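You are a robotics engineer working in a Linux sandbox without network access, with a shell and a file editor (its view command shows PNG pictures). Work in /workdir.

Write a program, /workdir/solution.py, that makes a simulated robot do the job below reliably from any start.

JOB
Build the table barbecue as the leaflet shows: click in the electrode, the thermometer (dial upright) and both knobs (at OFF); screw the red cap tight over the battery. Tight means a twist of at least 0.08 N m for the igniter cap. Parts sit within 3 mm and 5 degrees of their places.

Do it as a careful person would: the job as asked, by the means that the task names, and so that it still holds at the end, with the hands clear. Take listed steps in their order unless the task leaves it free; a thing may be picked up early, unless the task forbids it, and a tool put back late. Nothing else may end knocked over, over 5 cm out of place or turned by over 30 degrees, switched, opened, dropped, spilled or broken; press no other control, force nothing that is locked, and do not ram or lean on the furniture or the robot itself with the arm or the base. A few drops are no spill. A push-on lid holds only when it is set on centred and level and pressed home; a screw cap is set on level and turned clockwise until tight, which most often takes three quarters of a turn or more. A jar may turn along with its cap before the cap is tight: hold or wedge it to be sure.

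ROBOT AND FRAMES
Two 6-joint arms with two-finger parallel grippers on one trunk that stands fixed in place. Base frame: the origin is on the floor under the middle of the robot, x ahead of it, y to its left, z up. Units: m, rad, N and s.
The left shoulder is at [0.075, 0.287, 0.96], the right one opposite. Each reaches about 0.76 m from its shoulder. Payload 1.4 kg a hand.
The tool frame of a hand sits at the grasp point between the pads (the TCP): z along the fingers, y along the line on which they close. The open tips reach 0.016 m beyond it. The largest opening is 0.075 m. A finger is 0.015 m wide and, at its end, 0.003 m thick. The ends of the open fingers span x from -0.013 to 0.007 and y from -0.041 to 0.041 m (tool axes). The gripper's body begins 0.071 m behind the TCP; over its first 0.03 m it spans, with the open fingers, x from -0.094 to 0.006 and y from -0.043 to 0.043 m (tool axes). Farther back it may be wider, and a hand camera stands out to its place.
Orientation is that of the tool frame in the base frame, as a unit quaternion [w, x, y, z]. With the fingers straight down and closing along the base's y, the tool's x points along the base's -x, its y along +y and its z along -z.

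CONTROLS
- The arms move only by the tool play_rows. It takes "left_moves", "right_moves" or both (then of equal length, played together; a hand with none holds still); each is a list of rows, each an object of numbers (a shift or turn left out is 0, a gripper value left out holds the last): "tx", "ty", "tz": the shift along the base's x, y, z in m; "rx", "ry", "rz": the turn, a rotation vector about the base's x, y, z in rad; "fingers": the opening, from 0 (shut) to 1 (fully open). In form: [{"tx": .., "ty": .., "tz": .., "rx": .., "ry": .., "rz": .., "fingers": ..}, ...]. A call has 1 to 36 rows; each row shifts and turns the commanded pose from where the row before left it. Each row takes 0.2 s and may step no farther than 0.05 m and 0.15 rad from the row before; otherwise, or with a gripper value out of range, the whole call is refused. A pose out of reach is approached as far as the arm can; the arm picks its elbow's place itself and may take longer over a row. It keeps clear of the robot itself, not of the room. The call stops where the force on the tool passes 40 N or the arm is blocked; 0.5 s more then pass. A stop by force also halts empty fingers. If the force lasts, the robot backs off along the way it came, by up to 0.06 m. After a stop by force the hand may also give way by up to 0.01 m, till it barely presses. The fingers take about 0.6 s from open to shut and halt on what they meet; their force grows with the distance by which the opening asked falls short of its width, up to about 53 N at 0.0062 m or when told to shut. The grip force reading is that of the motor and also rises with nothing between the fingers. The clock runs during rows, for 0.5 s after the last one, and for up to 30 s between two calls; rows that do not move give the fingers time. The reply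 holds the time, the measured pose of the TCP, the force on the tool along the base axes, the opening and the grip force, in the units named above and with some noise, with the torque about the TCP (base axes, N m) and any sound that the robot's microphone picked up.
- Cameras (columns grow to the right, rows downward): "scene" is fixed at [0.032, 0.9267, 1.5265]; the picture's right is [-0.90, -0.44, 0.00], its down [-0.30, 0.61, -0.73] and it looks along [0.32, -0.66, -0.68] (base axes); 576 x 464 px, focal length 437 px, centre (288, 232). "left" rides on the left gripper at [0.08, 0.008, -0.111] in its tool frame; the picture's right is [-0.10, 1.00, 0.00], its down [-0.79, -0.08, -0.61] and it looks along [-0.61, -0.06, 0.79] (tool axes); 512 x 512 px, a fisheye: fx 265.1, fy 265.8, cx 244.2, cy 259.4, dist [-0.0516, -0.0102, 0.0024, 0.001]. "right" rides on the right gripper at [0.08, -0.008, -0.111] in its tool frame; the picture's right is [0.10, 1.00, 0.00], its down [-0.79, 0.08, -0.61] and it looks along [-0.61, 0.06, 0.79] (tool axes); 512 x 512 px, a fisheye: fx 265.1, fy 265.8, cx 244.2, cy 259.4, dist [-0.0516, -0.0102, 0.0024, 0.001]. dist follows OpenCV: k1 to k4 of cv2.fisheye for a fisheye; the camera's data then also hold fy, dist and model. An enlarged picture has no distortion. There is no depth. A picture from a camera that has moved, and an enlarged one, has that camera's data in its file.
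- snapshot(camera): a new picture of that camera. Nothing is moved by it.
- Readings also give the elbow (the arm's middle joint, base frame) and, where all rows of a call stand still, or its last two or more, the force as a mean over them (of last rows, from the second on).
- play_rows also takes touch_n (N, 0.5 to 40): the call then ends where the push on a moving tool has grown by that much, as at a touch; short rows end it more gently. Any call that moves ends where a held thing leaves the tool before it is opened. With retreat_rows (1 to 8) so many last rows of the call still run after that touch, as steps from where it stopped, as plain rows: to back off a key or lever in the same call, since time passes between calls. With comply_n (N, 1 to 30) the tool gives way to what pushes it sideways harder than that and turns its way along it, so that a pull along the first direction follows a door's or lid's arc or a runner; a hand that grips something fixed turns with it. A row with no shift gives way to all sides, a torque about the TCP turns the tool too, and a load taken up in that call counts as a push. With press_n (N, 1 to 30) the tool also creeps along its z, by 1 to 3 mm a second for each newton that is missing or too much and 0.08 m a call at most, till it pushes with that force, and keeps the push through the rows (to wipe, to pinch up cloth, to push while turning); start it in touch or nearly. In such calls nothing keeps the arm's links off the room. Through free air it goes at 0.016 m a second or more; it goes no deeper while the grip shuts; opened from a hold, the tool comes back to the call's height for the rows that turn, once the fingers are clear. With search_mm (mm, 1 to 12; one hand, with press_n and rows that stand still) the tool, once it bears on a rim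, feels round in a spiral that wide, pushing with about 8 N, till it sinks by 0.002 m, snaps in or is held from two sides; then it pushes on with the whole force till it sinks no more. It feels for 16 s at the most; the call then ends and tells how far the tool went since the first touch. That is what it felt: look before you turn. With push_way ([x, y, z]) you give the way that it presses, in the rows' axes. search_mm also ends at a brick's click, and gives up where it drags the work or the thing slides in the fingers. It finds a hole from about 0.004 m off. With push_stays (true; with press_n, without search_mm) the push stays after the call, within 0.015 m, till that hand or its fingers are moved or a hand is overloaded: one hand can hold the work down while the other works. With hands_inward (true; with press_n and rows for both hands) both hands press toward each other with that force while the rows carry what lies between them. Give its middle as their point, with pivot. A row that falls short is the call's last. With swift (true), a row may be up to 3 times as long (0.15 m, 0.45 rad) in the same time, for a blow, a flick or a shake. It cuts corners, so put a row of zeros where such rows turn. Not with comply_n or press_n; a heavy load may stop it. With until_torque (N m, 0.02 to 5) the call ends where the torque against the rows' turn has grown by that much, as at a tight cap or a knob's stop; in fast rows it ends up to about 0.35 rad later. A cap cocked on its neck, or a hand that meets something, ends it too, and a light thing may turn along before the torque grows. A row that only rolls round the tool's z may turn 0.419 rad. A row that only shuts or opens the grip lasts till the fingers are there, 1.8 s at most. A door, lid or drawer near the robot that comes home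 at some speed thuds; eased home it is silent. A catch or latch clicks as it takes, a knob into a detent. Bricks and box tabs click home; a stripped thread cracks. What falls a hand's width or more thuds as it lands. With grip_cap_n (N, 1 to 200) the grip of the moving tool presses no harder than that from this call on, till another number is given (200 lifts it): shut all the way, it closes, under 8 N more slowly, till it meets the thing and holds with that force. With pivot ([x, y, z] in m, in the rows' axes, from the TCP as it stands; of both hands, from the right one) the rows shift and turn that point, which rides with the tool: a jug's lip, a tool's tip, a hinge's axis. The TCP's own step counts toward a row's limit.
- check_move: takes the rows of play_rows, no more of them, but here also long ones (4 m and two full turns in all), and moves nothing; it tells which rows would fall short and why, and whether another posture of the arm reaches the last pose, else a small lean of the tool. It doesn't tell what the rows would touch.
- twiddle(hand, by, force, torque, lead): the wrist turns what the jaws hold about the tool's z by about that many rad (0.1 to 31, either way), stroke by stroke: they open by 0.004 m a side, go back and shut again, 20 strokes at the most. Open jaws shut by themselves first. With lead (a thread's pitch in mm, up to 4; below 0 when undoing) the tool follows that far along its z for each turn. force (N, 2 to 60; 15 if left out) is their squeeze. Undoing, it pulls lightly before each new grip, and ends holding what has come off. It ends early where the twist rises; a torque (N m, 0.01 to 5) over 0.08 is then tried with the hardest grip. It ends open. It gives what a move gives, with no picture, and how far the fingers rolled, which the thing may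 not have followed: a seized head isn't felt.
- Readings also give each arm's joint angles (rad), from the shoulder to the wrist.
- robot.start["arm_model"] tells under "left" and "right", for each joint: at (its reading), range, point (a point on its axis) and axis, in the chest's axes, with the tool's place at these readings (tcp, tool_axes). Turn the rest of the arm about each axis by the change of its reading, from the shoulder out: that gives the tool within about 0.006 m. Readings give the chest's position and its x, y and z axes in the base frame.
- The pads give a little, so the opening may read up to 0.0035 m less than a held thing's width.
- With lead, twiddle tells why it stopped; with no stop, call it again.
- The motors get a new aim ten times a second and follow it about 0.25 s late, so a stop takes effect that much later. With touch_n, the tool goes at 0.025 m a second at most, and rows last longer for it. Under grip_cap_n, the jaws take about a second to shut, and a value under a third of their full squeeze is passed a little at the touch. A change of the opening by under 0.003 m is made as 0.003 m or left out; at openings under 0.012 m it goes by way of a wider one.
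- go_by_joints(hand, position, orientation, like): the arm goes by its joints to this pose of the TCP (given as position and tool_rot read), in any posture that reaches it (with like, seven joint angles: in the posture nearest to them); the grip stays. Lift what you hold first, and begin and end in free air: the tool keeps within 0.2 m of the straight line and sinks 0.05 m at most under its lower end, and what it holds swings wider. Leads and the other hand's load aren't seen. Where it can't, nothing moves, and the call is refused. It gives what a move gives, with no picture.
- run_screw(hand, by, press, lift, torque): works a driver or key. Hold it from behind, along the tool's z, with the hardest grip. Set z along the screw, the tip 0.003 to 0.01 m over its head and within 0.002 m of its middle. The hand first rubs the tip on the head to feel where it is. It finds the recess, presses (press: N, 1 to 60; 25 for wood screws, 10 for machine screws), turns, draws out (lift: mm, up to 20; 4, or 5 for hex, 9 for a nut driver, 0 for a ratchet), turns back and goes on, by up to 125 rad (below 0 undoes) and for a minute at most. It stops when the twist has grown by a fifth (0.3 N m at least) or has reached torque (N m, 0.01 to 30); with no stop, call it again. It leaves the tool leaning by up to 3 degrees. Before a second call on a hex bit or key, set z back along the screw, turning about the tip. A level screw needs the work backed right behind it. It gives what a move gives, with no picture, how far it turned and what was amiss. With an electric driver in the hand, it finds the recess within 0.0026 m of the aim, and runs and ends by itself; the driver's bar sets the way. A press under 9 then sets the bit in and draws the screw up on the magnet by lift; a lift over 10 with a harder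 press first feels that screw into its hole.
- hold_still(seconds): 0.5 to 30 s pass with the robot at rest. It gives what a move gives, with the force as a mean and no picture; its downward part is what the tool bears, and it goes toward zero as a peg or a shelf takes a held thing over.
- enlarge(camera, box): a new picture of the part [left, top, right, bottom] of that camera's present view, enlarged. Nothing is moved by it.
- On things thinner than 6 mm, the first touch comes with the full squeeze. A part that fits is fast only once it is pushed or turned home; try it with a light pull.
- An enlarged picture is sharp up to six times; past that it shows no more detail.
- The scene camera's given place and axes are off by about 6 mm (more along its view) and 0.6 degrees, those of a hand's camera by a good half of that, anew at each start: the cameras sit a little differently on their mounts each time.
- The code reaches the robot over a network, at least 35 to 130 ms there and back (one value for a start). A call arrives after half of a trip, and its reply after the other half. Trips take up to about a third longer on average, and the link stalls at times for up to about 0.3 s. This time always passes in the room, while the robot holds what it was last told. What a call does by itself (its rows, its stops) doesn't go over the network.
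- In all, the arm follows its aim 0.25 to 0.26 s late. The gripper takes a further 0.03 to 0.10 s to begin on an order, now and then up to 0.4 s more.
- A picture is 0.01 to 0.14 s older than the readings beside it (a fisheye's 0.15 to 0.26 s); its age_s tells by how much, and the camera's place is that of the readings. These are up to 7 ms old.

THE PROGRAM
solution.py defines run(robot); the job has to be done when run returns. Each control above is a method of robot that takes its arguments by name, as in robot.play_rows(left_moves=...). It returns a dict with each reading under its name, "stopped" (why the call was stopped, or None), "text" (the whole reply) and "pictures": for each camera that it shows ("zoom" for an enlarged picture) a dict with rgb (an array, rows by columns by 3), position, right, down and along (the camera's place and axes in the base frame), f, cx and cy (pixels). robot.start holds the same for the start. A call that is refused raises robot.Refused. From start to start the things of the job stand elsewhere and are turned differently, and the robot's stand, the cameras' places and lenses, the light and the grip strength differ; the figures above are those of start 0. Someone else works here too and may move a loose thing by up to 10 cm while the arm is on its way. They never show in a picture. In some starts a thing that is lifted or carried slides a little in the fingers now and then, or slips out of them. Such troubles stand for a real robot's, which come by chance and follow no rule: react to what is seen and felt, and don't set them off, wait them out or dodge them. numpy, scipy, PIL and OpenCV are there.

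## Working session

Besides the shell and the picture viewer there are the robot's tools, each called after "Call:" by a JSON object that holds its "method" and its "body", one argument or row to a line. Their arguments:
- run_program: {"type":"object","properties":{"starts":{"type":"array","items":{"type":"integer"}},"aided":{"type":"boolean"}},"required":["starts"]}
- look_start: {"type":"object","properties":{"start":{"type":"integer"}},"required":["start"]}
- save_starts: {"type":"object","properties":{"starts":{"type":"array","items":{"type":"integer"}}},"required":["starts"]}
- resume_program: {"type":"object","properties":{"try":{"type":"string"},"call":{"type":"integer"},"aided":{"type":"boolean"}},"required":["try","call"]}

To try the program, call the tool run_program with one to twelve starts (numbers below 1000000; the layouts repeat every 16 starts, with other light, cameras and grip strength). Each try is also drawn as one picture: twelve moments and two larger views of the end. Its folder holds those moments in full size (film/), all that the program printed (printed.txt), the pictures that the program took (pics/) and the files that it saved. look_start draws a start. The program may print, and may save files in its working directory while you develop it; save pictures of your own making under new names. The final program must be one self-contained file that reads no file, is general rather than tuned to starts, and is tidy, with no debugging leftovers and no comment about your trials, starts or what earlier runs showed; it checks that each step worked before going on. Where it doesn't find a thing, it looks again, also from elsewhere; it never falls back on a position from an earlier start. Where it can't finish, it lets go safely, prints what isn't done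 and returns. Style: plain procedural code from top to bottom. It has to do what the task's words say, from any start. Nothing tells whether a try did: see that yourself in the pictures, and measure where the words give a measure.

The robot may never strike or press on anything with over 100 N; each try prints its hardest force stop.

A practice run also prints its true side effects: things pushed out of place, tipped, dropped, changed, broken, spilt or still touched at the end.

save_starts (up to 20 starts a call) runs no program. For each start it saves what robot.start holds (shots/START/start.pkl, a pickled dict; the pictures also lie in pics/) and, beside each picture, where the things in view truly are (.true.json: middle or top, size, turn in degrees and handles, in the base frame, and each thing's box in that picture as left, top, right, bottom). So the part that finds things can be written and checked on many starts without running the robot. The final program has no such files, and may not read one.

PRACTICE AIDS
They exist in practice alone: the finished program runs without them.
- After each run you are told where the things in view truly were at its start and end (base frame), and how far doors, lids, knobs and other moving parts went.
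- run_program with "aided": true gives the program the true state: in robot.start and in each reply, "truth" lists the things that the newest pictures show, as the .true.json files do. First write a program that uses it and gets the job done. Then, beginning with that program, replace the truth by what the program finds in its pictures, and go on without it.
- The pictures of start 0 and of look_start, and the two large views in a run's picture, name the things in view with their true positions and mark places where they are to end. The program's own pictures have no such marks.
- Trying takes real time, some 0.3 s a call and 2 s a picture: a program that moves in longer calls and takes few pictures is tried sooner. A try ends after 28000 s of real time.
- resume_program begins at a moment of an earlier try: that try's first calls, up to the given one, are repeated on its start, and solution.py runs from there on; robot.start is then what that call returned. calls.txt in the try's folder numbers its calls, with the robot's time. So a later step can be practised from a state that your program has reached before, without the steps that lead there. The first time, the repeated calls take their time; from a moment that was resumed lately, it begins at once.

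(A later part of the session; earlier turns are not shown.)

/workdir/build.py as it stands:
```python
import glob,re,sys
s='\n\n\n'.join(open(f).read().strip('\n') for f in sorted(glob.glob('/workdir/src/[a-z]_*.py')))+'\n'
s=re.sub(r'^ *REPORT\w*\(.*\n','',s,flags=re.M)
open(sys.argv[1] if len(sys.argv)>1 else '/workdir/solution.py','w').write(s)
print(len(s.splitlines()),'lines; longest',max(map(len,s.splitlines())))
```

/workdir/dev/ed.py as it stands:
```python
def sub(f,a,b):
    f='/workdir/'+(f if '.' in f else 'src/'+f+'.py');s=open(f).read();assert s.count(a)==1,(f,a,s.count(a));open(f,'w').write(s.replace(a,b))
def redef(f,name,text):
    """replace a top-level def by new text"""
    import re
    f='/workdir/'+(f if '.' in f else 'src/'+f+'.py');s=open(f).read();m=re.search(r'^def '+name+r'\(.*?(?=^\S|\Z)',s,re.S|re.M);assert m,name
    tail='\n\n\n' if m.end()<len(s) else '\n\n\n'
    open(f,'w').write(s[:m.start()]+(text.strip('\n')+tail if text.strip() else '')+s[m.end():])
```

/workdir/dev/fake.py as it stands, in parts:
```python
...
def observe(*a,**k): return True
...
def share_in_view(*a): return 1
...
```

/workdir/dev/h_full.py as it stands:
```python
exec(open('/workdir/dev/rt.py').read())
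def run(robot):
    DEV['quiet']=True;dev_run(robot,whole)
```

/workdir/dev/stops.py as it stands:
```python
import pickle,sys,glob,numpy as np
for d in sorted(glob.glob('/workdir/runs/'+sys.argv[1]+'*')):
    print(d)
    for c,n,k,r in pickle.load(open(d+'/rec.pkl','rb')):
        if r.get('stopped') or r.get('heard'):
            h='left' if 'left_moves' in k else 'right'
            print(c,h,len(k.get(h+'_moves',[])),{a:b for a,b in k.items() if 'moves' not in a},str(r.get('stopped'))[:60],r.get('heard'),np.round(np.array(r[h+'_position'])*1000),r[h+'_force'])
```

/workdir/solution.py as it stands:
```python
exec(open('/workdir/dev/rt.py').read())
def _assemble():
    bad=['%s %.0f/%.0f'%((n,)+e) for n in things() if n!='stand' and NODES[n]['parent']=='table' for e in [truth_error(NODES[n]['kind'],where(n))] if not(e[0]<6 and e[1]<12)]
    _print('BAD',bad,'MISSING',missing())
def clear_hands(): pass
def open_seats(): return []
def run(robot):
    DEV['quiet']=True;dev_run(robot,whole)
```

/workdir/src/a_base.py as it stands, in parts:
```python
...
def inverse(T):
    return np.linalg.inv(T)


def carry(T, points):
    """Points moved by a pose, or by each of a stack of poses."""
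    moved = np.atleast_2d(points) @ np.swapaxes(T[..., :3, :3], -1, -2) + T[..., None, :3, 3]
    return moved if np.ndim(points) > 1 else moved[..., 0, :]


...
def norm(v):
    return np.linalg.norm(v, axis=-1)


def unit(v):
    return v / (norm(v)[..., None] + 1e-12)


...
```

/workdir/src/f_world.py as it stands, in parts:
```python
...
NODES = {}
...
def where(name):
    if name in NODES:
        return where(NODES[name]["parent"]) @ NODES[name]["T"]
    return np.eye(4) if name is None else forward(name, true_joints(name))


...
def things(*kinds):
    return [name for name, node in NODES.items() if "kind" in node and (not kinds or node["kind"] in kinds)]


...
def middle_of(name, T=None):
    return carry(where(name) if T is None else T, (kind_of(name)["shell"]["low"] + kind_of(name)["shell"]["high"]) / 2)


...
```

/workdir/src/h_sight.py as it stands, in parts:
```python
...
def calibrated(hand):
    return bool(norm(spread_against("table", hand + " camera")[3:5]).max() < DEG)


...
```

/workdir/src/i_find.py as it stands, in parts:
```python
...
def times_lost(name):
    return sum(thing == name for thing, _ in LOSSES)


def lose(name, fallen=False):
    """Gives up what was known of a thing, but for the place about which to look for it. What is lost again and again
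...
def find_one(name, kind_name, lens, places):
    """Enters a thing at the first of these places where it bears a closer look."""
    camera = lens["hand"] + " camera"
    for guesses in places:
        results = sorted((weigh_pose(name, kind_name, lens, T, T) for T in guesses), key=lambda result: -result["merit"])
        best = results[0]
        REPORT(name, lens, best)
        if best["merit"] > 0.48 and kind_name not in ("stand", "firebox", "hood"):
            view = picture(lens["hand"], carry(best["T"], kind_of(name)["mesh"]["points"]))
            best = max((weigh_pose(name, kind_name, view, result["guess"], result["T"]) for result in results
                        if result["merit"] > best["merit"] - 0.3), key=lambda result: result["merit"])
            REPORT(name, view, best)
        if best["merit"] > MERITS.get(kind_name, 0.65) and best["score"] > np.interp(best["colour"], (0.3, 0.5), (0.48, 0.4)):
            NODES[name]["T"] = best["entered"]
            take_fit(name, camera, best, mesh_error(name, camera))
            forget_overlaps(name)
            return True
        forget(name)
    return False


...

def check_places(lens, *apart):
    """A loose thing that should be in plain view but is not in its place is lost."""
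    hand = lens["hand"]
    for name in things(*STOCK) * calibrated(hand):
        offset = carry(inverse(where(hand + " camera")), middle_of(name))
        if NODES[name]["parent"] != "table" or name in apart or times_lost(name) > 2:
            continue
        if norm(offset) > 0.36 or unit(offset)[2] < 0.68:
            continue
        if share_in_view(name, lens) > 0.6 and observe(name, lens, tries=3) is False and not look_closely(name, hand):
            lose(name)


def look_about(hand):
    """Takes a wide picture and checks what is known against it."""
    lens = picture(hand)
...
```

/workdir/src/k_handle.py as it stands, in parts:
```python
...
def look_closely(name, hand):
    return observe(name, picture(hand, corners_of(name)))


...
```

Call:
{"method": "run_program", "body": {
  "starts": [101,102,103,104,105,106,107,108,109,110],
  "aided": true
}}

```text
start 101: the program ran to its end; ended at 115 s after 52 calls; force stops 0; side effects: none; picture: runs/060_start101/film.png
truly, at the start (base frame, m): barbecue firebox middle [0.493, 0.094, 0.799], turned -88.0 degrees; foil grease cup middle [0.301, 0.067, 0.751], turned 155.0 degrees; burner tube middle [0.566, -0.318, 0.751], turned -98.0 degrees; burner tube middle [0.645, -0.372, 0.751], turned -91.0 degrees; flame tent middle [0.54, -0.087, 0.751], turned -90.0 degrees; flame tent middle [0.548, -0.172, 0.751], turned -89.0 degrees; flame tent middle [0.556, -0.246, 0.751], turned -95.0 degrees; half grate middle [0.342, 0.495, 0.747], turned -88.0 degrees; half grate middle [0.345, 0.321, 0.747], turned -92.0 degrees; igniter battery middle [0.434, -0.345, 0.765], turned 37.0 degrees; barbecue hood middle [0.542, 0.394, 0.793], turned -89.0 degrees; spark electrode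 middle [0.442, -0.155, 0.746], turned -27.0 degrees; burner knob middle [0.29, -0.109, 0.752], turned -105.0 degrees; burner knob middle [0.357, -0.144, 0.752], turned 24.0 degrees; igniter cap middle [0.284, -0.045, 0.752], turned 129.0 degrees; hood thermometer middle [0.399, -0.237, 0.764], turned -90.0 degrees
truly, at the end (base frame, m): barbecue firebox middle [0.493, 0.094, 0.799], turned -88.0 degrees; foil grease cup middle [0.301, 0.067, 0.751], turned 155.0 degrees; burner tube middle [0.566, -0.318, 0.751], turned -98.0 degrees; burner tube middle [0.645, -0.372, 0.751], turned -91.0 degrees; flame tent middle [0.54, -0.087, 0.751], turned -90.0 degrees; flame tent middle [0.548, -0.172, 0.751], turned -89.0 degrees; flame tent middle [0.556, -0.246, 0.751], turned -95.0 degrees; half grate middle [0.342, 0.495, 0.747], turned -88.0 degrees; half grate middle [0.345, 0.321, 0.747], turned -92.0 degrees; igniter battery middle [0.434, -0.345, 0.765], turned 37.0 degrees; barbecue hood middle [0.542, 0.394, 0.793], turned -89.0 degrees; spark electrode middle [0.442, -0.155, 0.746], turned -27.0 degrees; burner knob middle [0.29, -0.109, 0.752], turned -105.0 degrees; burner knob middle [0.357, -0.144, 0.752], turned 24.0 degrees; hood thermometer middle [0.399, -0.237, 0.764], turned -90.0 degrees; parts block middle [0.399, -0.265, 0.754], turned -90.0 degrees
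BAD ['rack 6/90', 'battery 30/90', 'burner 2 6/0'] MISSING []
The barbecue is built.

start 102: the program ran to its end; ended at 140 s after 64 calls; force stops 0; side effects: none; picture: runs/060_start102/film.png
truly, at the start (base frame, m): barbecue firebox middle [0.407, 0.254, 0.799], turned -93.0 degrees; foil grease cup middle [0.275, 0.046, 0.751], turned -91.0 degrees; burner tube middle [0.502, -0.158, 0.751], turned -83.0 degrees; burner tube middle [0.477, -0.216, 0.751], turned 89.0 degrees; flame tent middle [0.424, 0.066, 0.751], turned -93.0 degrees; flame tent middle [0.49, -0.011, 0.751], turned -89.0 degrees; flame tent middle [0.419, -0.092, 0.751], turned -84.0 degrees; half grate middle [0.257, 0.632, 0.747], turned -90.0 degrees; half grate middle [0.253, 0.483, 0.747], turned -90.0 degrees; igniter battery middle [0.244, -0.126, 0.765], turned 52.0 degrees; barbecue hood middle [0.445, 0.563, 0.793], turned -90.0 degrees; spark electrode middle [0.298, -0.041, 0.755], turned -88.0 degrees; burner knob middle [0.229, -0.045, 0.752], turned -112.0 degrees; burner knob middle [0.192, -0.163, 0.752], turned -11.0 degrees; igniter cap middle [0.186, -0.22, 0.752], turned 52.0 degrees; hood thermometer middle [0.304, -0.203, 0.752], turned -159.0 degrees
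truly, at the end (base frame, m): barbecue firebox middle [0.407, 0.254, 0.799], turned -93.0 degrees; foil grease cup middle [0.275, 0.046, 0.751], turned -91.0 degrees; burner tube middle [0.502, -0.158, 0.751], turned -83.0 degrees; burner tube middle [0.477, -0.216, 0.751], turned 89.0 degrees; flame tent middle [0.424, 0.066, 0.751], turned -93.0 degrees; flame tent middle [0.49, -0.011, 0.751], turned -89.0 degrees; flame tent middle [0.419, -0.092, 0.751], turned -84.0 degrees; half grate middle [0.257, 0.632, 0.747], turned -90.0 degrees; half grate middle [0.253, 0.483, 0.747], turned -90.0 degrees; igniter battery middle [0.244, -0.126, 0.765], turned 52.0 degrees; barbecue hood middle [0.445, 0.563, 0.793], turned -90.0 degrees; spark electrode middle [0.298, -0.041, 0.755], turned -88.0 degrees; burner knob middle [0.229, -0.045, 0.752], turned -112.0 degrees; burner knob middle [0.192, -0.163, 0.752], turned -11.0 degrees; igniter cap middle [0.186, -0.22, 0.752], turned 52.0 degrees; hood thermometer middle [0.304, -0.203, 0.752], turned -159.0 degrees
BAD ['rack nan/nan', 'thermometer 4/63'] MISSING []
The barbecue is built.

start 103: the program ran to its end; ended at 136 s after 59 calls; force stops 0; side effects: none; picture: runs/060_start103/film.png
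truly, at the start (base frame, m): barbecue firebox middle [0.445, 0.206, 0.799], turned -89.0 degrees; foil grease cup middle [0.317, -0.004, 0.751], turned -88.0 degrees; burner tube middle [0.392, -0.276, 0.751], turned -84.0 degrees; burner tube middle [0.583, -0.235, 0.751], turned 96.0 degrees; flame tent middle [0.514, 0.015, 0.751], turned -95.0 degrees; flame tent middle [0.585, -0.057, 0.751], turned -90.0 degrees; flame tent middle [0.592, -0.162, 0.751], turned -95.0 degrees; half grate middle [0.353, 0.588, 0.747], turned -90.0 degrees; half grate middle [0.353, 0.433, 0.747], turned -90.0 degrees; igniter battery middle [0.472, -0.165, 0.765], turned 23.0 degrees; barbecue hood middle [0.541, 0.505, 0.793], turned -90.0 degrees; spark electrode middle [0.385, -0.082, 0.746], turned -178.0 degrees; burner knob middle [0.303, -0.074, 0.752], turned -49.0 degrees; burner knob middle [0.272, -0.136, 0.752], turned -1.0 degrees; igniter cap middle [0.465, -0.211, 0.752], turned -9.0 degrees; hood thermometer middle [0.324, -0.199, 0.758], turned 179.0 degrees
truly, at the end (base frame, m): barbecue firebox middle [0.445, 0.206, 0.799], turned -89.0 degrees; foil grease cup middle [0.317, -0.004, 0.751], turned -88.0 degrees; burner tube middle [0.392, -0.276, 0.751], turned -84.0 degrees; burner tube middle [0.583, -0.235, 0.751], turned 96.0 degrees; flame tent middle [0.514, 0.015, 0.751], turned -95.0 degrees; flame tent middle [0.585, -0.057, 0.751], turned -90.0 degrees; flame tent middle [0.592, -0.162, 0.751], turned -95.0 degrees; half grate middle [0.353, 0.588, 0.747], turned -90.0 degrees; half grate middle [0.353, 0.433, 0.747], turned -90.0 degrees; igniter battery middle [0.472, -0.165, 0.765], turned 23.0 degrees; barbecue hood middle [0.541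, 0.505, 0.793], turned -90.0 degrees; spark electrode middle [0.385, -0.082, 0.746], turned -178.0 degrees; burner knob middle [0.303, -0.074, 0.752], turned -49.0 degrees; burner knob middle [0.272, -0.136, 0.752], turned -1.0 degrees; igniter cap middle [0.465, -0.211, 0.752], turned -9.0 degrees; hood thermometer middle [0.324, -0.199, 0.758], turned 179.0 degrees
BAD ['thermometer 4/173', 'rack nan/nan'] MISSING []
The barbecue is built.

start 104: the program ran to its end; ended at 236 s after 100 calls; force stops 0; side effects: none; picture: runs/060_start104/film.png
truly, at the start (base frame, m): barbecue firebox middle [0.533, 0.201, 0.799], turned -89.0 degrees; foil grease cup middle [0.347, 0.032, 0.751], turned -164.0 degrees; burner tube middle [0.608, -0.217, 0.751], turned -95.0 degrees; burner tube middle [0.597, -0.268, 0.751], turned 87.0 degrees; flame tent middle [0.537, 0.006, 0.751], turned -88.0 degrees; flame tent middle [0.617, -0.071, 0.751], turned -91.0 degrees; flame tent middle [0.583, -0.145, 0.751], turned -86.0 degrees; half grate middle [0.395, 0.583, 0.747], turned -82.0 degrees; half grate middle [0.403, 0.433, 0.747], turned -90.0 degrees; igniter battery middle [0.305, -0.068, 0.765], turned 40.0 degrees; barbecue hood middle [0.595, 0.513, 0.793], turned -90.0 degrees; spark electrode middle [0.47, -0.048, 0.755], turned -107.0 degrees; burner knob middle [0.382, -0.069, 0.752], turned 76.0 degrees; burner knob middle [0.369, -0.155, 0.752], turned -133.0 degrees; igniter cap middle [0.35, -0.245, 0.752], turned 18.0 degrees; hood thermometer middle [0.48, -0.24, 0.763], turned 32.0 degrees
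truly, at the end (base frame, m): barbecue firebox middle [0.533, 0.201, 0.799], turned -89.0 degrees; foil grease cup middle [0.347, 0.032, 0.751], turned -164.0 degrees; burner tube middle [0.608, -0.217, 0.751], turned -95.0 degrees; burner tube middle [0.597, -0.268, 0.751], turned 87.0 degrees; flame tent middle [0.537, 0.006, 0.751], turned -88.0 degrees; flame tent middle [0.617, -0.071, 0.751], turned -91.0 degrees; flame tent middle [0.583, -0.145, 0.751], turned -86.0 degrees; half grate middle [0.395, 0.583, 0.747], turned -82.0 degrees; half grate middle [0.403, 0.433, 0.747], turned -90.0 degrees; igniter battery middle [0.305, -0.068, 0.765], turned 40.0 degrees; barbecue hood middle [0.595, 0.513, 0.793], turned -90.0 degrees; spark electrode middle [0.47, -0.048, 0.755], turned -107.0 degrees; burner knob middle [0.382, -0.069, 0.752], turned 76.0 degrees; burner knob middle [0.369, -0.155, 0.752], turned -133.0 degrees; igniter cap middle [0.35, -0.245, 0.752], turned 18.0 degrees; hood thermometer middle [0.48, -0.24, 0.763], turned 32.0 degrees
BAD ['rack nan/nan'] MISSING []
The barbecue is built.

start 105: the program ran to its end; ended at 150 s after 74 calls; force stops 0; side effects: none; picture: runs/060_start105/film.png
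truly, at the start (base frame, m): barbecue firebox middle [0.429, 0.211, 0.799], turned -93.0 degrees; foil grease cup middle [0.335, 0.003, 0.751], turned -65.0 degrees; burner tube middle [0.588, -0.199, 0.751], turned -89.0 degrees; burner tube middle [0.41, -0.27, 0.751], turned -100.0 degrees; flame tent middle [0.507, 0.019, 0.751], turned -95.0 degrees; flame tent middle [0.508, -0.053, 0.751], turned -90.0 degrees; flame tent middle [0.488, -0.13, 0.751], turned -95.0 degrees; half grate middle [0.294, 0.587, 0.747], turned -96.0 degrees; half grate middle [0.291, 0.436, 0.747], turned -90.0 degrees; igniter battery middle [0.237, -0.262, 0.765], turned 33.0 degrees; barbecue hood middle [0.495, 0.51, 0.793], turned -90.0 degrees; spark electrode middle [0.252, -0.129, 0.746], turned -166.0 degrees; burner knob middle [0.257, 0.102, 0.752], turned -102.0 degrees; burner knob middle [0.256, -0.187, 0.752], turned -7.0 degrees; igniter cap middle [0.48, -0.195, 0.752], turned -6.0 degrees; hood thermometer middle [0.366, -0.116, 0.764], turned -86.0 degrees
truly, at the end (base frame, m): barbecue firebox middle [0.429, 0.211, 0.799], turned -93.0 degrees; foil grease cup middle [0.335, 0.003, 0.751], turned -65.0 degrees; burner tube middle [0.588, -0.199, 0.751], turned -89.0 degrees; burner tube middle [0.41, -0.27, 0.751], turned -100.0 degrees; flame tent middle [0.507, 0.019, 0.751], turned -95.0 degrees; flame tent middle [0.508, -0.053, 0.751], turned -90.0 degrees; flame tent middle [0.488, -0.13, 0.751], turned -95.0 degrees; half grate middle [0.294, 0.587, 0.747], turned -96.0 degrees; half grate middle [0.291, 0.436, 0.747], turned -90.0 degrees; igniter battery middle [0.237, -0.262, 0.765], turned 33.0 degrees; barbecue hood middle [0.495, 0.51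, 0.793], turned -90.0 degrees; spark electrode middle [0.252, -0.129, 0.746], turned -166.0 degrees; burner knob middle [0.257, 0.102, 0.752], turned -102.0 degrees; burner knob middle [0.256, -0.187, 0.752], turned -7.0 degrees; igniter cap middle [0.48, -0.195, 0.752], turned -6.0 degrees; hood thermometer middle [0.366, -0.116, 0.764], turned -86.0 degrees
BAD ['battery 10/0', 'rack nan/nan'] MISSING []
The barbecue is built.

start 106: the program ran to its end; ended at 122 s after 55 calls; force stops 0; side effects: none; picture: runs/060_start106/film.png
truly, at the start (base frame, m): barbecue firebox middle [0.479, 0.215, 0.799], turned -87.0 degrees; foil grease cup middle [0.315, 0.011, 0.751], turned -106.0 degrees; burner tube middle [0.546, -0.207, 0.751], turned -93.0 degrees; burner tube middle [0.539, -0.261, 0.751], turned 84.0 degrees; flame tent middle [0.541, 0.031, 0.751], turned -92.0 degrees; flame tent middle [0.541, -0.069, 0.751], turned -91.0 degrees; flame tent middle [0.543, -0.146, 0.751], turned -92.0 degrees; half grate middle [0.35, 0.587, 0.747], turned -93.0 degrees; half grate middle [0.359, 0.438, 0.747], turned -90.0 degrees; igniter battery middle [0.327, 0.195, 0.765], turned 124.0 degrees; barbecue hood middle [0.545, 0.513, 0.793], turned -90.0 degrees; spark electrode middle [0.417, -0.001, 0.746], turned -117.0 degrees; burner knob middle [0.402, -0.094, 0.752], turned 166.0 degrees; burner knob middle [0.288, -0.145, 0.752], turned -2.0 degrees; igniter cap middle [0.322, -0.256, 0.752], turned -152.0 degrees; hood thermometer middle [0.405, -0.178, 0.764], turned -89.0 degrees
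truly, at the end (base frame, m): barbecue firebox middle [0.479, 0.215, 0.799], turned -87.0 degrees; foil grease cup middle [0.315, 0.011, 0.751], turned -106.0 degrees; burner tube middle [0.546, -0.207, 0.751], turned -93.0 degrees; burner tube middle [0.539, -0.261, 0.751], turned 84.0 degrees; flame tent middle [0.541, 0.031, 0.751], turned -92.0 degrees; flame tent middle [0.541, -0.069, 0.751], turned -91.0 degrees; flame tent middle [0.543, -0.146, 0.751], turned -92.0 degrees; half grate middle [0.35, 0.587, 0.747], turned -93.0 degrees; half grate middle [0.359, 0.438, 0.747], turned -90.0 degrees; barbecue hood middle [0.545, 0.513, 0.793], turned -90.0 degrees; spark electrode middle [0.417, -0.001, 0.746], turned -117.0 degrees; burner knob middle [0.402, -0.094, 0.752], turned 166.0 degrees; burner knob middle [0.288, -0.145, 0.752], turned -2.0 degrees; igniter cap middle [0.322, -0.256, 0.752], turned -152.0 degrees; hood thermometer middle [0.405, -0.178, 0.764], turned -89.0 degrees; parts block middle [0.405, -0.206, 0.754], turned -89.0 degrees
BAD ['rack nan/nan'] MISSING []
The barbecue is built.

start 107: the program ran to its end; ended at 146 s after 70 calls; force stops 0; side effects: none; picture: runs/060_start107/film.png
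truly, at the start (base frame, m): barbecue firebox middle [0.451, 0.2, 0.799], turned -95.0 degrees; foil grease cup middle [0.349, 0.0, 0.751], turned -86.0 degrees; burner tube middle [0.537, -0.196, 0.751], turned -85.0 degrees; burner tube middle [0.539, -0.244, 0.751], turned 87.0 degrees; flame tent middle [0.54, 0.013, 0.751], turned -90.0 degrees; flame tent middle [0.558, -0.067, 0.751], turned -88.0 degrees; flame tent middle [0.54, -0.139, 0.751], turned -90.0 degrees; half grate middle [0.353, 0.588, 0.747], turned -90.0 degrees; half grate middle [0.343, 0.441, 0.747], turned 85.0 degrees; igniter battery middle [0.675, -0.217, 0.765], turned 36.0 degrees; barbecue hood middle [0.545, 0.513, 0.793], turned -90.0 degrees; spark electrode middle [0.346, -0.084, 0.746], turned 148.0 degrees; burner knob middle [0.285, -0.136, 0.752], turned 98.0 degrees; burner knob middle [0.291, -0.249, 0.752], turned -63.0 degrees; igniter cap middle [0.283, 0.167, 0.752], turned 153.0 degrees; hood thermometer middle [0.387, -0.27, 0.758], turned 143.0 degrees
truly, at the end (base frame, m): barbecue firebox middle [0.4, 0.179, 0.799], turned -91.0 degrees; foil grease cup middle [0.349, 0.0, 0.751], turned -86.0 degrees; burner tube middle [0.537, -0.196, 0.751], turned -85.0 degrees; burner tube middle [0.539, -0.244, 0.751], turned 87.0 degrees; flame tent middle [0.54, 0.013, 0.751], turned -90.0 degrees; flame tent middle [0.558, -0.067, 0.751], turned -88.0 degrees; flame tent middle [0.54, -0.139, 0.751], turned -90.0 degrees; half grate middle [0.353, 0.588, 0.747], turned -90.0 degrees; half grate middle [0.343, 0.441, 0.747], turned 85.0 degrees; igniter battery middle [0.675, -0.217, 0.765], turned 36.0 degrees; barbecue hood middle [0.545, 0.513, 0.793], turned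 -90.0 degrees; spark electrode middle [0.346, -0.084, 0.746], turned 148.0 degrees; burner knob middle [0.285, -0.136, 0.752], turned 98.0 degrees; burner knob middle [0.291, -0.249, 0.752], turned -63.0 degrees; igniter cap middle [0.283, 0.167, 0.752], turned 153.0 degrees; hood thermometer middle [0.387, -0.27, 0.758], turned 143.0 degrees
BAD ['rack nan/nan', 'thermometer 8/6', 'battery 7/0'] MISSING []
The barbecue is built.

start 108: the program ran to its end; ended at 126 s after 57 calls; force stops 0; side effects: none; picture: runs/060_start108/film.png
truly, at the start (base frame, m): barbecue firebox middle [0.416, 0.261, 0.799], turned -95.0 degrees; foil grease cup middle [0.326, 0.051, 0.751], turned -98.0 degrees; burner tube middle [0.535, -0.154, 0.751], turned -97.0 degrees; burner tube middle [0.482, -0.213, 0.751], turned 86.0 degrees; flame tent middle [0.47, 0.067, 0.751], turned -86.0 degrees; flame tent middle [0.497, -0.021, 0.751], turned -88.0 degrees; flame tent middle [0.49, -0.089, 0.751], turned -90.0 degrees; half grate middle [0.286, 0.632, 0.747], turned -91.0 degrees; half grate middle [0.303, 0.483, 0.747], turned -90.0 degrees; igniter battery middle [0.689, -0.152, 0.765], turned 146.0 degrees; barbecue hood middle [0.495, 0.563, 0.793], turned -90.0 degrees; spark electrode middle [0.353, -0.019, 0.746], turned -79.0 degrees; burner knob middle [0.283, -0.062, 0.752], turned -57.0 degrees; burner knob middle [0.246, -0.144, 0.752], turned -138.0 degrees; igniter cap middle [0.253, 0.156, 0.752], turned 85.0 degrees; hood thermometer middle [0.338, -0.217, 0.758], turned -65.0 degrees
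truly, at the end (base frame, m): barbecue firebox middle [0.416, 0.261, 0.799], turned -95.0 degrees; foil grease cup middle [0.326, 0.051, 0.751], turned -98.0 degrees; burner tube middle [0.535, -0.154, 0.751], turned -97.0 degrees; burner tube middle [0.482, -0.213, 0.751], turned 86.0 degrees; flame tent middle [0.47, 0.067, 0.751], turned -86.0 degrees; flame tent middle [0.497, -0.021, 0.751], turned -88.0 degrees; flame tent middle [0.49, -0.089, 0.751], turned -90.0 degrees; half grate middle [0.286, 0.632, 0.747], turned -91.0 degrees; half grate middle [0.303, 0.483, 0.747], turned -90.0 degrees; igniter battery middle [0.689, -0.152, 0.765], turned 146.0 degrees; barbecue hood middle [0.495, 0.563, 0.793], turned -90.0 degrees; spark electrode middle [0.353, -0.019, 0.746], turned -79.0 degrees; burner knob middle [0.283, -0.062, 0.752], turned -57.0 degrees; burner knob middle [0.246, -0.144, 0.752], turned -138.0 degrees; hood thermometer middle [0.338, -0.217, 0.758], turned -65.0 degrees; parts block middle [0.35, -0.132, 0.754], turned -90.0 degrees
BAD ['rack nan/nan'] MISSING []
The barbecue is built.

start 109: the program ran to its end; ended at 115 s after 54 calls; force stops 0; side effects: none; picture: runs/060_start109/film.png
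truly, at the start (base frame, m): barbecue firebox middle [0.49, 0.167, 0.799], turned -90.0 degrees; foil grease cup middle [0.311, -0.108, 0.751], turned -37.0 degrees; burner tube middle [0.54, -0.252, 0.751], turned -90.0 degrees; burner tube middle [0.711, -0.311, 0.751], turned 110.0 degrees; flame tent middle [0.497, -0.035, 0.751], turned -95.0 degrees; flame tent middle [0.55, -0.112, 0.751], turned -94.0 degrees; flame tent middle [0.545, -0.194, 0.751], turned -91.0 degrees; half grate middle [0.356, 0.53, 0.747], turned -87.0 degrees; half grate middle [0.343, 0.384, 0.747], turned -91.0 degrees; igniter battery middle [0.439, -0.165, 0.765], turned -115.0 degrees; barbecue hood middle [0.616, 0.5, 0.793], turned 178.0 degrees; spark electrode middle [0.43, -0.123, 0.746], turned -59.0 degrees; burner knob middle [0.326, 0.017, 0.752], turned 100.0 degrees; burner knob middle [0.296, -0.206, 0.752], turned 113.0 degrees; igniter cap middle [0.562, -0.311, 0.752], turned -108.0 degrees; hood thermometer middle [0.356, -0.236, 0.752], turned 59.0 degrees
truly, at the end (base frame, m): barbecue firebox middle [0.49, 0.167, 0.799], turned -90.0 degrees; burner tube middle [0.54, -0.252, 0.751], turned -90.0 degrees; burner tube middle [0.711, -0.311, 0.751], turned 110.0 degrees; flame tent middle [0.497, -0.035, 0.751], turned -95.0 degrees; flame tent middle [0.55, -0.112, 0.751], turned -94.0 degrees; flame tent middle [0.545, -0.194, 0.751], turned -91.0 degrees; half grate middle [0.356, 0.53, 0.747], turned -87.0 degrees; half grate middle [0.343, 0.384, 0.747], turned -91.0 degrees; igniter battery middle [0.439, -0.165, 0.765], turned -115.0 degrees; barbecue hood middle [0.616, 0.5, 0.793], turned 178.0 degrees; spark electrode middle [0.43, -0.123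, 0.746], turned -59.0 degrees; burner knob middle [0.326, 0.017, 0.752], turned 100.0 degrees; burner knob middle [0.296, -0.206, 0.752], turned 113.0 degrees; igniter cap middle [0.562, -0.311, 0.752], turned -108.0 degrees; hood thermometer middle [0.356, -0.236, 0.752], turned 59.0 degrees; parts block middle [0.399, -0.268, 0.754], turned -84.0 degrees
BAD ['rack 8/90', 'burner 2 6/1', 'cup 7/0', 'thermometer 7/93'] MISSING []
The barbecue is built.

start 110: the program ran to its end; ended at 148 s after 67 calls; force stops 0; side effects: none; picture: runs/060_start110/film.png
truly, at the start (base frame, m): barbecue firebox middle [0.479, 0.258, 0.799], turned -178.0 degrees; foil grease cup middle [0.343, 0.068, 0.751], turned -82.0 degrees; burner tube middle [0.531, -0.15, 0.751], turned -84.0 degrees; burner tube middle [0.554, -0.199, 0.751], turned 91.0 degrees; flame tent middle [0.519, 0.084, 0.751], turned -94.0 degrees; flame tent middle [0.564, 0.001, 0.751], turned -100.0 degrees; flame tent middle [0.565, -0.078, 0.751], turned -89.0 degrees; half grate middle [0.35, 0.635, 0.747], turned -96.0 degrees; half grate middle [0.354, 0.468, 0.747], turned -87.0 degrees; igniter battery middle [0.328, -0.196, 0.765], turned -67.0 degrees; barbecue hood middle [0.548, 0.562, 0.793], turned -88.0 degrees; spark electrode middle [0.455, 0.023, 0.746], turned -8.0 degrees; burner knob middle [0.289, -0.021, 0.752], turned 12.0 degrees; burner knob middle [0.331, -0.111, 0.752], turned -150.0 degrees; igniter cap middle [0.282, -0.179, 0.752], turned 103.0 degrees; hood thermometer middle [0.411, -0.129, 0.764], turned -84.0 degrees
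truly, at the end (base frame, m): barbecue firebox middle [0.479, 0.258, 0.799], turned -178.0 degrees; foil grease cup middle [0.343, 0.068, 0.751], turned -82.0 degrees; burner tube middle [0.531, -0.15, 0.751], turned -84.0 degrees; burner tube middle [0.554, -0.199, 0.751], turned 91.0 degrees; flame tent middle [0.519, 0.084, 0.751], turned -94.0 degrees; flame tent middle [0.564, 0.001, 0.751], turned -100.0 degrees; flame tent middle [0.565, -0.078, 0.751], turned -89.0 degrees; half grate middle [0.35, 0.635, 0.747], turned -96.0 degrees; half grate middle [0.354, 0.468, 0.747], turned -87.0 degrees; igniter battery middle [0.328, -0.196, 0.765], turned -67.0 degrees; barbecue hood middle [0.548, 0.562, 0.793], turned -88.0 degrees; spark electrode middle [0.455, 0.023, 0.746], turned -8.0 degrees; burner knob middle [0.289, -0.021, 0.752], turned 12.0 degrees; burner knob middle [0.331, -0.111, 0.752], turned -150.0 degrees; igniter cap middle [0.282, -0.179, 0.752], turned 103.0 degrees; hood thermometer middle [0.411, -0.129, 0.764], turned -84.0 degrees
BAD ['rack nan/nan'] MISSING []
The barbecue is built.
```

```bash
cd /workdir; grep -E "battery" runs/060_start101/log.txt | cut -c1-170 | head -20; echo; grep -E "firebox|TRAVEL|LOSE|ANEW" runs/060_start107/log.txt | cut -c1-150 | head -50
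```

```text
  22    24 cand battery 15 W m 0.04 s 0.28 c 0.12 b -0.99 v 1.00 err 647 90
  22    24 cand battery 15 W m 0.00 s 0.45 c -0.06 b -0.05 v 0.42 err 388 90
  22    24 cand battery 15 W m -0.16 s 0.16 c -0.06 b -0.99 v 0.98 err 665 90
  27    45 cand battery 25 W m 0.42 s 0.28 c 0.61 b -0.35 v 1.00 err 122 90
  27    45 cand battery 25 W m 0.66 s 0.56 c 0.54 b -0.40 v 1.00 err 39 90
  28    45 cand battery 28 Z m 0.76 s 0.53 c 0.58 b 0.17 v 1.00 err 39 90
  52   115 FOUND firebox 5/0; hood 1/0; grate 1 4/0; tent 1 4/0; rack 6/90; burner 1 6/0; cup 2/0; knob 1 3/1; knob 2 2/1; cap 2/0; thermometer 4/0; battery 30/90; electr

   0     0 TRAVEL right [ 230. -490.  890.] tilt 0
  15    27 TRAVEL left [471. 215. 956.] tilt 6
  17    30 cand firebox 17 W m 0.90 s 0.63 c 0.71 b -0.04 v 0.97 err 6 4
  27    30 TRAVEL left [489. 157. 914.] tilt 0
  29    61 see firebox 29 W False 0.29 1041 -0.0 0.0 -0.0 |0.0 0.0 -0.0
  29    61 see firebox 29 W False 0.29 1051 -0.0 0.0 -0.0 |0.0 0.0 -0.0
  29    61 FIND_FIREBOX_ANEW 
  29    61  cand firebox 29 W m 0.84 s 0.63 c 0.55 b -0.03 v 0.90 err 3 3
  32    61 TRAVEL left [356.  51. 953.] tilt 0
  34    78 see firebox 34 W True 0.61 878 3.0 -4.5 1.0 |-0.3 -0.3 0.2
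  38    78 TRAVEL left [381. 486. 954.] tilt 0
  40    91 see firebox 40 W True 0.58 431 -0.9 3.8 -2.5 |0.3 0.1 0.0
  43    91 TRAVEL left [520. 479. 953.] tilt 17
  49   103 TRAVEL right [434.  92. 944.] tilt 29
  49   103  TRAVEL left [220. 480. 970.] tilt 0
  54   122 see firebox 54 W True 0.63 982 8.5 32.3 20.9 |4.2 -2.8 -2.1
  57   122 TRAVEL right [366.   9. 915.] tilt 0
  59   130 see firebox 59 W True 0.59 499 1.3 0.1 0.7 |-0.1 -0.4 0.2
  60   130 TRAVEL right [493. -86. 952.] tilt 23
  62   135 see firebox 62 W True 0.65 747 2.5 1.7 1.6 |0.3 -0.0 -0.2
  64   135 TRAVEL right [ 372. -185.  955.] tilt 0
  66   141 see firebox 66 W True 0.62 601 -0.6 -2.1 -4.2 |-0.3 0.2 0.0
  68   141 TRAVEL right [ 543. -203.  951.] tilt 23
  70   146 see firebox 70 W True 0.60 221 -2.0 -1.2 -1.6 |-0.1 0.2 0.1
  70   146 FOUND firebox 1/1; hood 4/0; grate 1 5/1; tent 1 3/1; tent 2 4/0; rack nan/nan; burner 1 4/0; cup 2/0; knob 1 4/1; cap 1/0; thermometer 8/6
```

```bash
cd /workdir; grep -n -A16 "^def set_node" src/f_world.py; python - <<'EOF'
exec(open('/workdir/dev/ed.py').read())
sub('i_find','''            NODES[name]["T"] = best["entered"]
''','''            NODES[name].update(T=best["entered"], glimpsed=norm(best["T"][:3, 3] - where(camera)[:3, 3]) > 0.42)
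''')
redef('i_find','check_places','''
def check_places(lens, *apart):
    """A loose thing that should be in plain view but is not in its place is lost. A small one that was only glimpsed
    from afar gets a closer look."""
    hand = lens["hand"]
    for name in things(*STOCK) * calibrated(hand):
        offset = carry(inverse(where(hand + " camera")), middle_of(name))
        if NODES[name]["parent"] != "table" or name in apart or times_lost(name) > 2:
            continue
        if norm(offset) > 0.36 or unit(offset)[2] < 0.68 or share_in_view(name, lens) <= 0.6:
            continue
        seen, glimpsed = observe(name, lens, tries=3), NODES[name].pop("glimpsed", False)
        if (seen is False or seen is None and glimpsed) and not look_closely(name, hand):
            lose(name)
''')
EOF
cp dev/h_full.py solution.py; python build.py /tmp/b.py; python -c "
import ast;ast.parse(open('/tmp/b.py').read())"
```

```text
26:def set_node(name, parent, T, spread, **facts):
27-    """Enters a node, or gives it a new pose that owes nothing to its past."""
28-    node = NODES.setdefault(name, {})
29-    if "places" not in node:
30-        node["places"] = new_places(np.zeros(6))
31-    node.update(parent=parent, T=T, **facts)
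32-    places = node["places"]
33-    BELIEF["cov"][places] = 0
34-    BELIEF["cov"][:, places] = 0
35-    loosen(name, spread)
36-
37-
38-def loosen(name, spread):
39-    places = NODES[name]["places"]
40-    BELIEF["cov"][np.ix_(places, places)] += spread @ spread.T
41-
42-
3077 lines; longest 142
```

Call:
{"method": "run_program", "body": {
  "starts": [112,101,107,115],
  "aided": true
}}

```text
start 112: the program ran to its end; ended at 2562 s after 1748 calls; force stops 0; side effects: none; picture: runs/061_start112/film.png
truly, at the start (base frame, m): barbecue firebox middle [0.481, 0.205, 0.799], turned -94.0 degrees; foil grease cup middle [0.301, 0.087, 0.751], turned 5.0 degrees; burner tube middle [0.53, -0.197, 0.751], turned -92.0 degrees; burner tube middle [0.567, -0.254, 0.751], turned 107.0 degrees; flame tent middle [0.5, 0.009, 0.751], turned -85.0 degrees; flame tent middle [0.536, -0.068, 0.751], turned -87.0 degrees; flame tent middle [0.54, -0.139, 0.751], turned -90.0 degrees; half grate middle [0.364, 0.603, 0.747], turned -91.0 degrees; half grate middle [0.364, 0.452, 0.747], turned -90.0 degrees; igniter battery middle [0.724, -0.151, 0.765], turned -59.0 degrees; barbecue hood middle [0.611, 0.551, 0.793], turned -173.0 degrees; spark electrode middle [0.283, -0.043, 0.746], turned 0.0 degrees; burner knob middle [0.296, -0.149, 0.752], turned 119.0 degrees; burner knob middle [0.34, -0.254, 0.752], turned -6.0 degrees; igniter cap middle [0.275, -0.263, 0.752], turned 27.0 degrees; hood thermometer middle [0.361, -0.165, 0.76], turned -97.0 degrees
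truly, at the end (base frame, m): barbecue firebox middle [0.481, 0.205, 0.799], turned -94.0 degrees; barbecue hood middle [0.512, 0.204, 0.901], turned -94.0 degrees; burner knob middle [0.394, 0.291, 0.847], turned -93.0 degrees; burner knob middle [0.384, 0.131, 0.847], turned -94.0 degrees; igniter cap middle [0.389, 0.211, 0.847], turned -59.0 degrees; hood thermometer middle [0.475, 0.206, 0.912], turned -94.0 degrees; parts block middle [0.408, -0.202, 0.754], turned -98.0 degrees
The barbecue is built.

start 101: the program ran to its end; ended at 2009 s after 1401 calls; force stops 0; side effects: none; picture: runs/061_start101/film.png
truly, at the start (base frame, m): barbecue firebox middle [0.493, 0.094, 0.799], turned -88.0 degrees; foil grease cup middle [0.301, 0.067, 0.751], turned 155.0 degrees; burner tube middle [0.566, -0.318, 0.751], turned -98.0 degrees; burner tube middle [0.645, -0.372, 0.751], turned -91.0 degrees; flame tent middle [0.54, -0.087, 0.751], turned -90.0 degrees; flame tent middle [0.548, -0.172, 0.751], turned -89.0 degrees; flame tent middle [0.556, -0.246, 0.751], turned -95.0 degrees; half grate middle [0.342, 0.495, 0.747], turned -88.0 degrees; half grate middle [0.345, 0.321, 0.747], turned -92.0 degrees; igniter battery middle [0.434, -0.345, 0.765], turned 37.0 degrees; barbecue hood middle [0.542, 0.394, 0.793], turned -89.0 degrees; spark electrode middle [0.442, -0.155, 0.746], turned -27.0 degrees; burner knob middle [0.29, -0.109, 0.752], turned -105.0 degrees; burner knob middle [0.357, -0.144, 0.752], turned 24.0 degrees; igniter cap middle [0.284, -0.045, 0.752], turned 129.0 degrees; hood thermometer middle [0.399, -0.237, 0.764], turned -90.0 degrees
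truly, at the end (base frame, m): barbecue firebox middle [0.493, 0.094, 0.799], turned -88.0 degrees; barbecue hood middle [0.525, 0.095, 0.901], turned -88.0 degrees; burner knob middle [0.398, 0.171, 0.847], turned -88.0 degrees; burner knob middle [0.404, 0.011, 0.847], turned -87.0 degrees; igniter cap middle [0.401, 0.091, 0.847], turned 171.0 degrees; hood thermometer middle [0.487, 0.093, 0.912], turned -87.0 degrees; parts block middle [0.398, -0.265, 0.754], turned -89.0 degrees; wall cupboard light button middle [0.533, -0.45, 1.186], slid to -0.0 (shut 0.0, open 0.002)
truly, parts that move: wall cupboard light button slides from 0 (shut) to 2 (open) mm: -0 at the start, -0 to -0 on the way, -0 at the end
cup: it slipped out
The barbecue is built.

start 107: the program ran to its end; ended at 1803 s after 1266 calls; force stops 0; side effects: none; picture: runs/061_start107/film.png
truly, at the start (base frame, m): barbecue firebox middle [0.451, 0.2, 0.799], turned -95.0 degrees; foil grease cup middle [0.349, 0.0, 0.751], turned -86.0 degrees; burner tube middle [0.537, -0.196, 0.751], turned -85.0 degrees; burner tube middle [0.539, -0.244, 0.751], turned 87.0 degrees; flame tent middle [0.54, 0.013, 0.751], turned -90.0 degrees; flame tent middle [0.558, -0.067, 0.751], turned -88.0 degrees; flame tent middle [0.54, -0.139, 0.751], turned -90.0 degrees; half grate middle [0.353, 0.588, 0.747], turned -90.0 degrees; half grate middle [0.343, 0.441, 0.747], turned 85.0 degrees; igniter battery middle [0.675, -0.217, 0.765], turned 36.0 degrees; barbecue hood middle [0.545, 0.513, 0.793], turned -90.0 degrees; spark electrode middle [0.346, -0.084, 0.746], turned 148.0 degrees; burner knob middle [0.285, -0.136, 0.752], turned 98.0 degrees; burner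 knob middle [0.291, -0.249, 0.752], turned -63.0 degrees; igniter cap middle [0.283, 0.167, 0.752], turned 153.0 degrees; hood thermometer middle [0.387, -0.27, 0.758], turned 143.0 degrees
truly, at the end (base frame, m): barbecue firebox middle [0.451, 0.2, 0.799], turned -95.0 degrees; barbecue hood middle [0.483, 0.197, 0.901], turned -95.0 degrees; burner knob middle [0.367, 0.288, 0.847], turned -96.0 degrees; burner knob middle [0.353, 0.128, 0.847], turned -93.0 degrees; igniter cap middle [0.36, 0.208, 0.847], turned -157.0 degrees; hood thermometer middle [0.445, 0.2, 0.912], turned -94.0 degrees; parts block middle [0.4, -0.182, 0.754], turned -90.0 degrees; wall cupboard light button middle [0.533, -0.35, 1.186], slid to -0.0 (shut 0.0, open 0.002)
truly, parts that move: wall cupboard light button slides from 0 (shut) to 2 (open) mm: -0 at the start, -0 to -0 on the way, -0 at the end
electrode: it lies the other way round
The barbecue is built.

start 115: the program ran to its end; ended at 2159 s after 1545 calls; force stops 0; side effects: none; picture: runs/061_start115/film.png
truly, at the start (base frame, m): barbecue firebox middle [0.529, 0.202, 0.799], turned -89.0 degrees; foil grease cup middle [0.343, 0.078, 0.751], turned 11.0 degrees; burner tube middle [0.441, -0.034, 0.751], turned -2.0 degrees; burner tube middle [0.67, -0.231, 0.751], turned 73.0 degrees; flame tent middle [0.606, 0.017, 0.751], turned -88.0 degrees; flame tent middle [0.607, -0.058, 0.751], turned -85.0 degrees; flame tent middle [0.616, -0.144, 0.751], turned -82.0 degrees; half grate middle [0.431, 0.599, 0.747], turned -174.0 degrees; half grate middle [0.387, 0.426, 0.747], turned -90.0 degrees; igniter battery middle [0.375, -0.003, 0.765], turned -64.0 degrees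; barbecue hood middle [0.665, 0.551, 0.793], turned -178.0 degrees; spark electrode middle [0.498, 0.028, 0.746], turned -156.0 degrees; burner knob middle [0.363, -0.128, 0.752], turned -72.0 degrees; burner knob middle [0.376, -0.227, 0.752], turned 101.0 degrees; igniter cap middle [0.546, -0.21, 0.752], turned 86.0 degrees; hood thermometer middle [0.428, -0.147, 0.763], turned 93.0 degrees
truly, at the end (base frame, m): barbecue firebox middle [0.529, 0.202, 0.799], turned -89.0 degrees; barbecue hood middle [0.561, 0.202, 0.901], turned -89.0 degrees; burner knob middle [0.437, 0.281, 0.847], turned -89.0 degrees; burner knob middle [0.439, 0.121, 0.847], turned -89.0 degrees; igniter cap middle [0.438, 0.201, 0.847], turned -10.0 degrees; hood thermometer middle [0.523, 0.202, 0.912], turned -88.0 degrees; parts block middle [0.464, -0.18, 0.754], turned -79.0 degrees
truly, parts that move: wall cupboard light button slides from 0 (shut) to 2 (open) mm: -0 at the start, -0 to -0 on the way, -0 at the end
tent: it slipped out
The barbecue is built.
```

```bash
cd /workdir; python dev/audit.py 061; python dev/stops.py 061 | cut -c1-170 | head -30; cat dev/audit.py
```

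```text
61_start101 box moved 0; ele 1.4 cup 1.3 bur 1.4 bur 2.0 ten 0.5 ten 0.9 ten 2.0 gra 1.4 gra 1.4 kno 1.8 kno 1.4 bat 0.6 cap 0.6 hoo 1.5 the 1.2
61_start107 box moved 0; ele 1.2 cup 0.8 bur 1.1 bur 1.1 ten 0.9 ten 0.7 ten 0.6 gra 1.0 gra 0.7 kno 1.1 kno 1.0 bat 1.0 cap 0.2 hoo 1.7 the 1.1
61_start112 box moved 0; ele 1.6 cup 0.8 bur 1.0 bur 1.1 ten 1.8 ten 0.2 ten 2.0 gra 1.0 gra 1.1 kno 2.4 kno 1.3 bat 0.8 cap 0.8 hoo 1.3 the 1.5
61_start115 box moved 0; ele 1.4 cup 0.8 bur 1.4 bur 1.1 ten 0.7 ten 1.7 ten 1.0 gra 0.9 gra 0.8 kno 0.8 kno 1.2 bat 0.8 cap 0.8 hoo 1.6 the 1.2
/workdir/runs/061_start101
180 left 15 {'press_n': 20, 'push_way': [0, 0, -1]} None snap [517. 150. 802.] [-2.4, 0.6, 19.8]
229 left 5 {} stopped in row 5 (left hand): the held thing left the tool;  None [290.  56. 787.] [0.8, -0.7, -1.4]
946 left 15 {'press_n': 20, 'push_way': [0, 0, -1]} None snap [398. 170. 858.] [3.1, -0.2, 19.7]
998 right 15 {'press_n': 20, 'push_way': [0, 0, -1]} None snap [405.  16. 859.] [1.9, -2.5, 19.5]
1390 left 15 {'press_n': 20, 'push_way': [0, 0, -1]} None snap [484.  95. 932.] [-3.0, 2.6, 20.0]
/workdir/runs/061_start107
153 left 15 {'press_n': 20, 'push_way': [0, 0, -1]} None snap [490. 246. 801.] [-4.4, -2.7, 20.2]
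816 left 15 {'press_n': 20, 'push_way': [0, 0, -1]} None snap [367. 287. 856.] [0.4, -0.2, 20.9]
867 right 15 {'press_n': 20, 'push_way': [0, 0, -1]} None snap [340. 145. 870.] [-2.7, -3.1, 21.4]
1256 left 15 {'press_n': 20, 'push_way': [0, 0, -1]} None snap [445. 199. 934.] [-2.4, 0.1, 20.3]
/workdir/runs/061_start112
180 left 15 {'press_n': 20, 'push_way': [0, 0, -1]} None snap [514. 262. 801.] [-5.1, -1.9, 21.9]
1011 left 15 {'press_n': 20, 'push_way': [0, 0, -1]} None snap [392. 292. 856.] [3.1, -1.5, 21.1]
1092 left 15 {'press_n': 20, 'push_way': [0, 0, -1]} None snap [381. 135. 856.] [0.4, -3.5, 18.9]
1733 left 3 {} None snap [473. 205. 937.] [-1.0, 0.8, 7.1]
/workdir/runs/061_start115
160 left 15 {'press_n': 20, 'push_way': [0, 0, -1]} None snap [555. 256. 799.] [-3.9, -0.2, 21.2]
426 right 7 {} stopped in row 5 (right hand): the held thing left the tool; None [ 590. -153.  871.] [0.2, -0.1, 0.7]
970 left 15 {'press_n': 20, 'push_way': [0, 0, -1]} None snap [435. 281. 858.] [-0.6, 0.4, 20.3]
1061 left 15 {'press_n': 20, 'push_way': [0, 0, -1]} None snap [437. 123. 857.] [1.2, 3.9, 21.0]
1534 left 15 {'press_n': 20, 'push_way': [0, 0, -1]} None snap [520. 205. 925.] [-4.6, 0.2, 19.9]
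# last true pose of each part against its seat (aided runs): mm and degrees
import sys
exec(open('/workdir/dev/rt.py').read())
describe_kinds()
for d in sorted(sum([glob.glob(f'/workdir/runs/{a}*') for a in sys.argv[1:]],[])):
    last={};H={};box0=None
    for f in sorted(glob.glob(d+'/ov/[0-9]*.pkl')):
        tr=[t for t in pickle.load(open(f,'rb'))[0]['truth'] if 'yaw' in t]
        for t in tr:
            if truth_kind(t) in('firebox','hood'): H[truth_kind(t)]=truth_pose(t)
        if box0 is None and 'firebox' in H: box0=H['firebox']
        for t in tr:
            k=truth_kind(t);h='hood' if k=='thermometer' else 'firebox'
            if k in SEATS and h in H:
                T=inverse(H[h])@truth_pose(t);i=int(np.argmin([norm(mid_of(k,T)-mid_of(k,s)) for s in SEATS[k]['seats']]));s=SEATS[k]['seats'][i]
                e=(mid_of(k,T)-mid_of(k,s))/MM
                if norm(e)<60: last[k,i]=(e,t['tilt'],0 if KINDS[k]['turns']==ROUND and k!='thermometer' else min(abs(wrap(yaw_of(A)))/DEG for A in (alike(KINDS[k],T) if k not in('thermometer','knob') else [T])),int(f[-8:-4]))
    o=[]
    for k in SEATS:
        for i in range(len(SEATS[k]['seats'])):
            if (k,i) not in last: o.append(f'{k}:NONE');continue
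            e,tl,y,n=last[k,i];bad=norm(e)>2.6 or tl>3 or y>3.5
            o.append(f"{k[:3]} {norm(e):.1f}"+(f' !!{e} t{tl} y{y:.0f} @{n}' if bad else ''))
    print(d[-11:],'box moved %.0f;'%(norm(H['firebox'][:3,3]-box0[:3,3])/MM),' '.join(o))
```

```bash
cd /workdir; cp -r src bak/src_061
```

```text
(no output)
```

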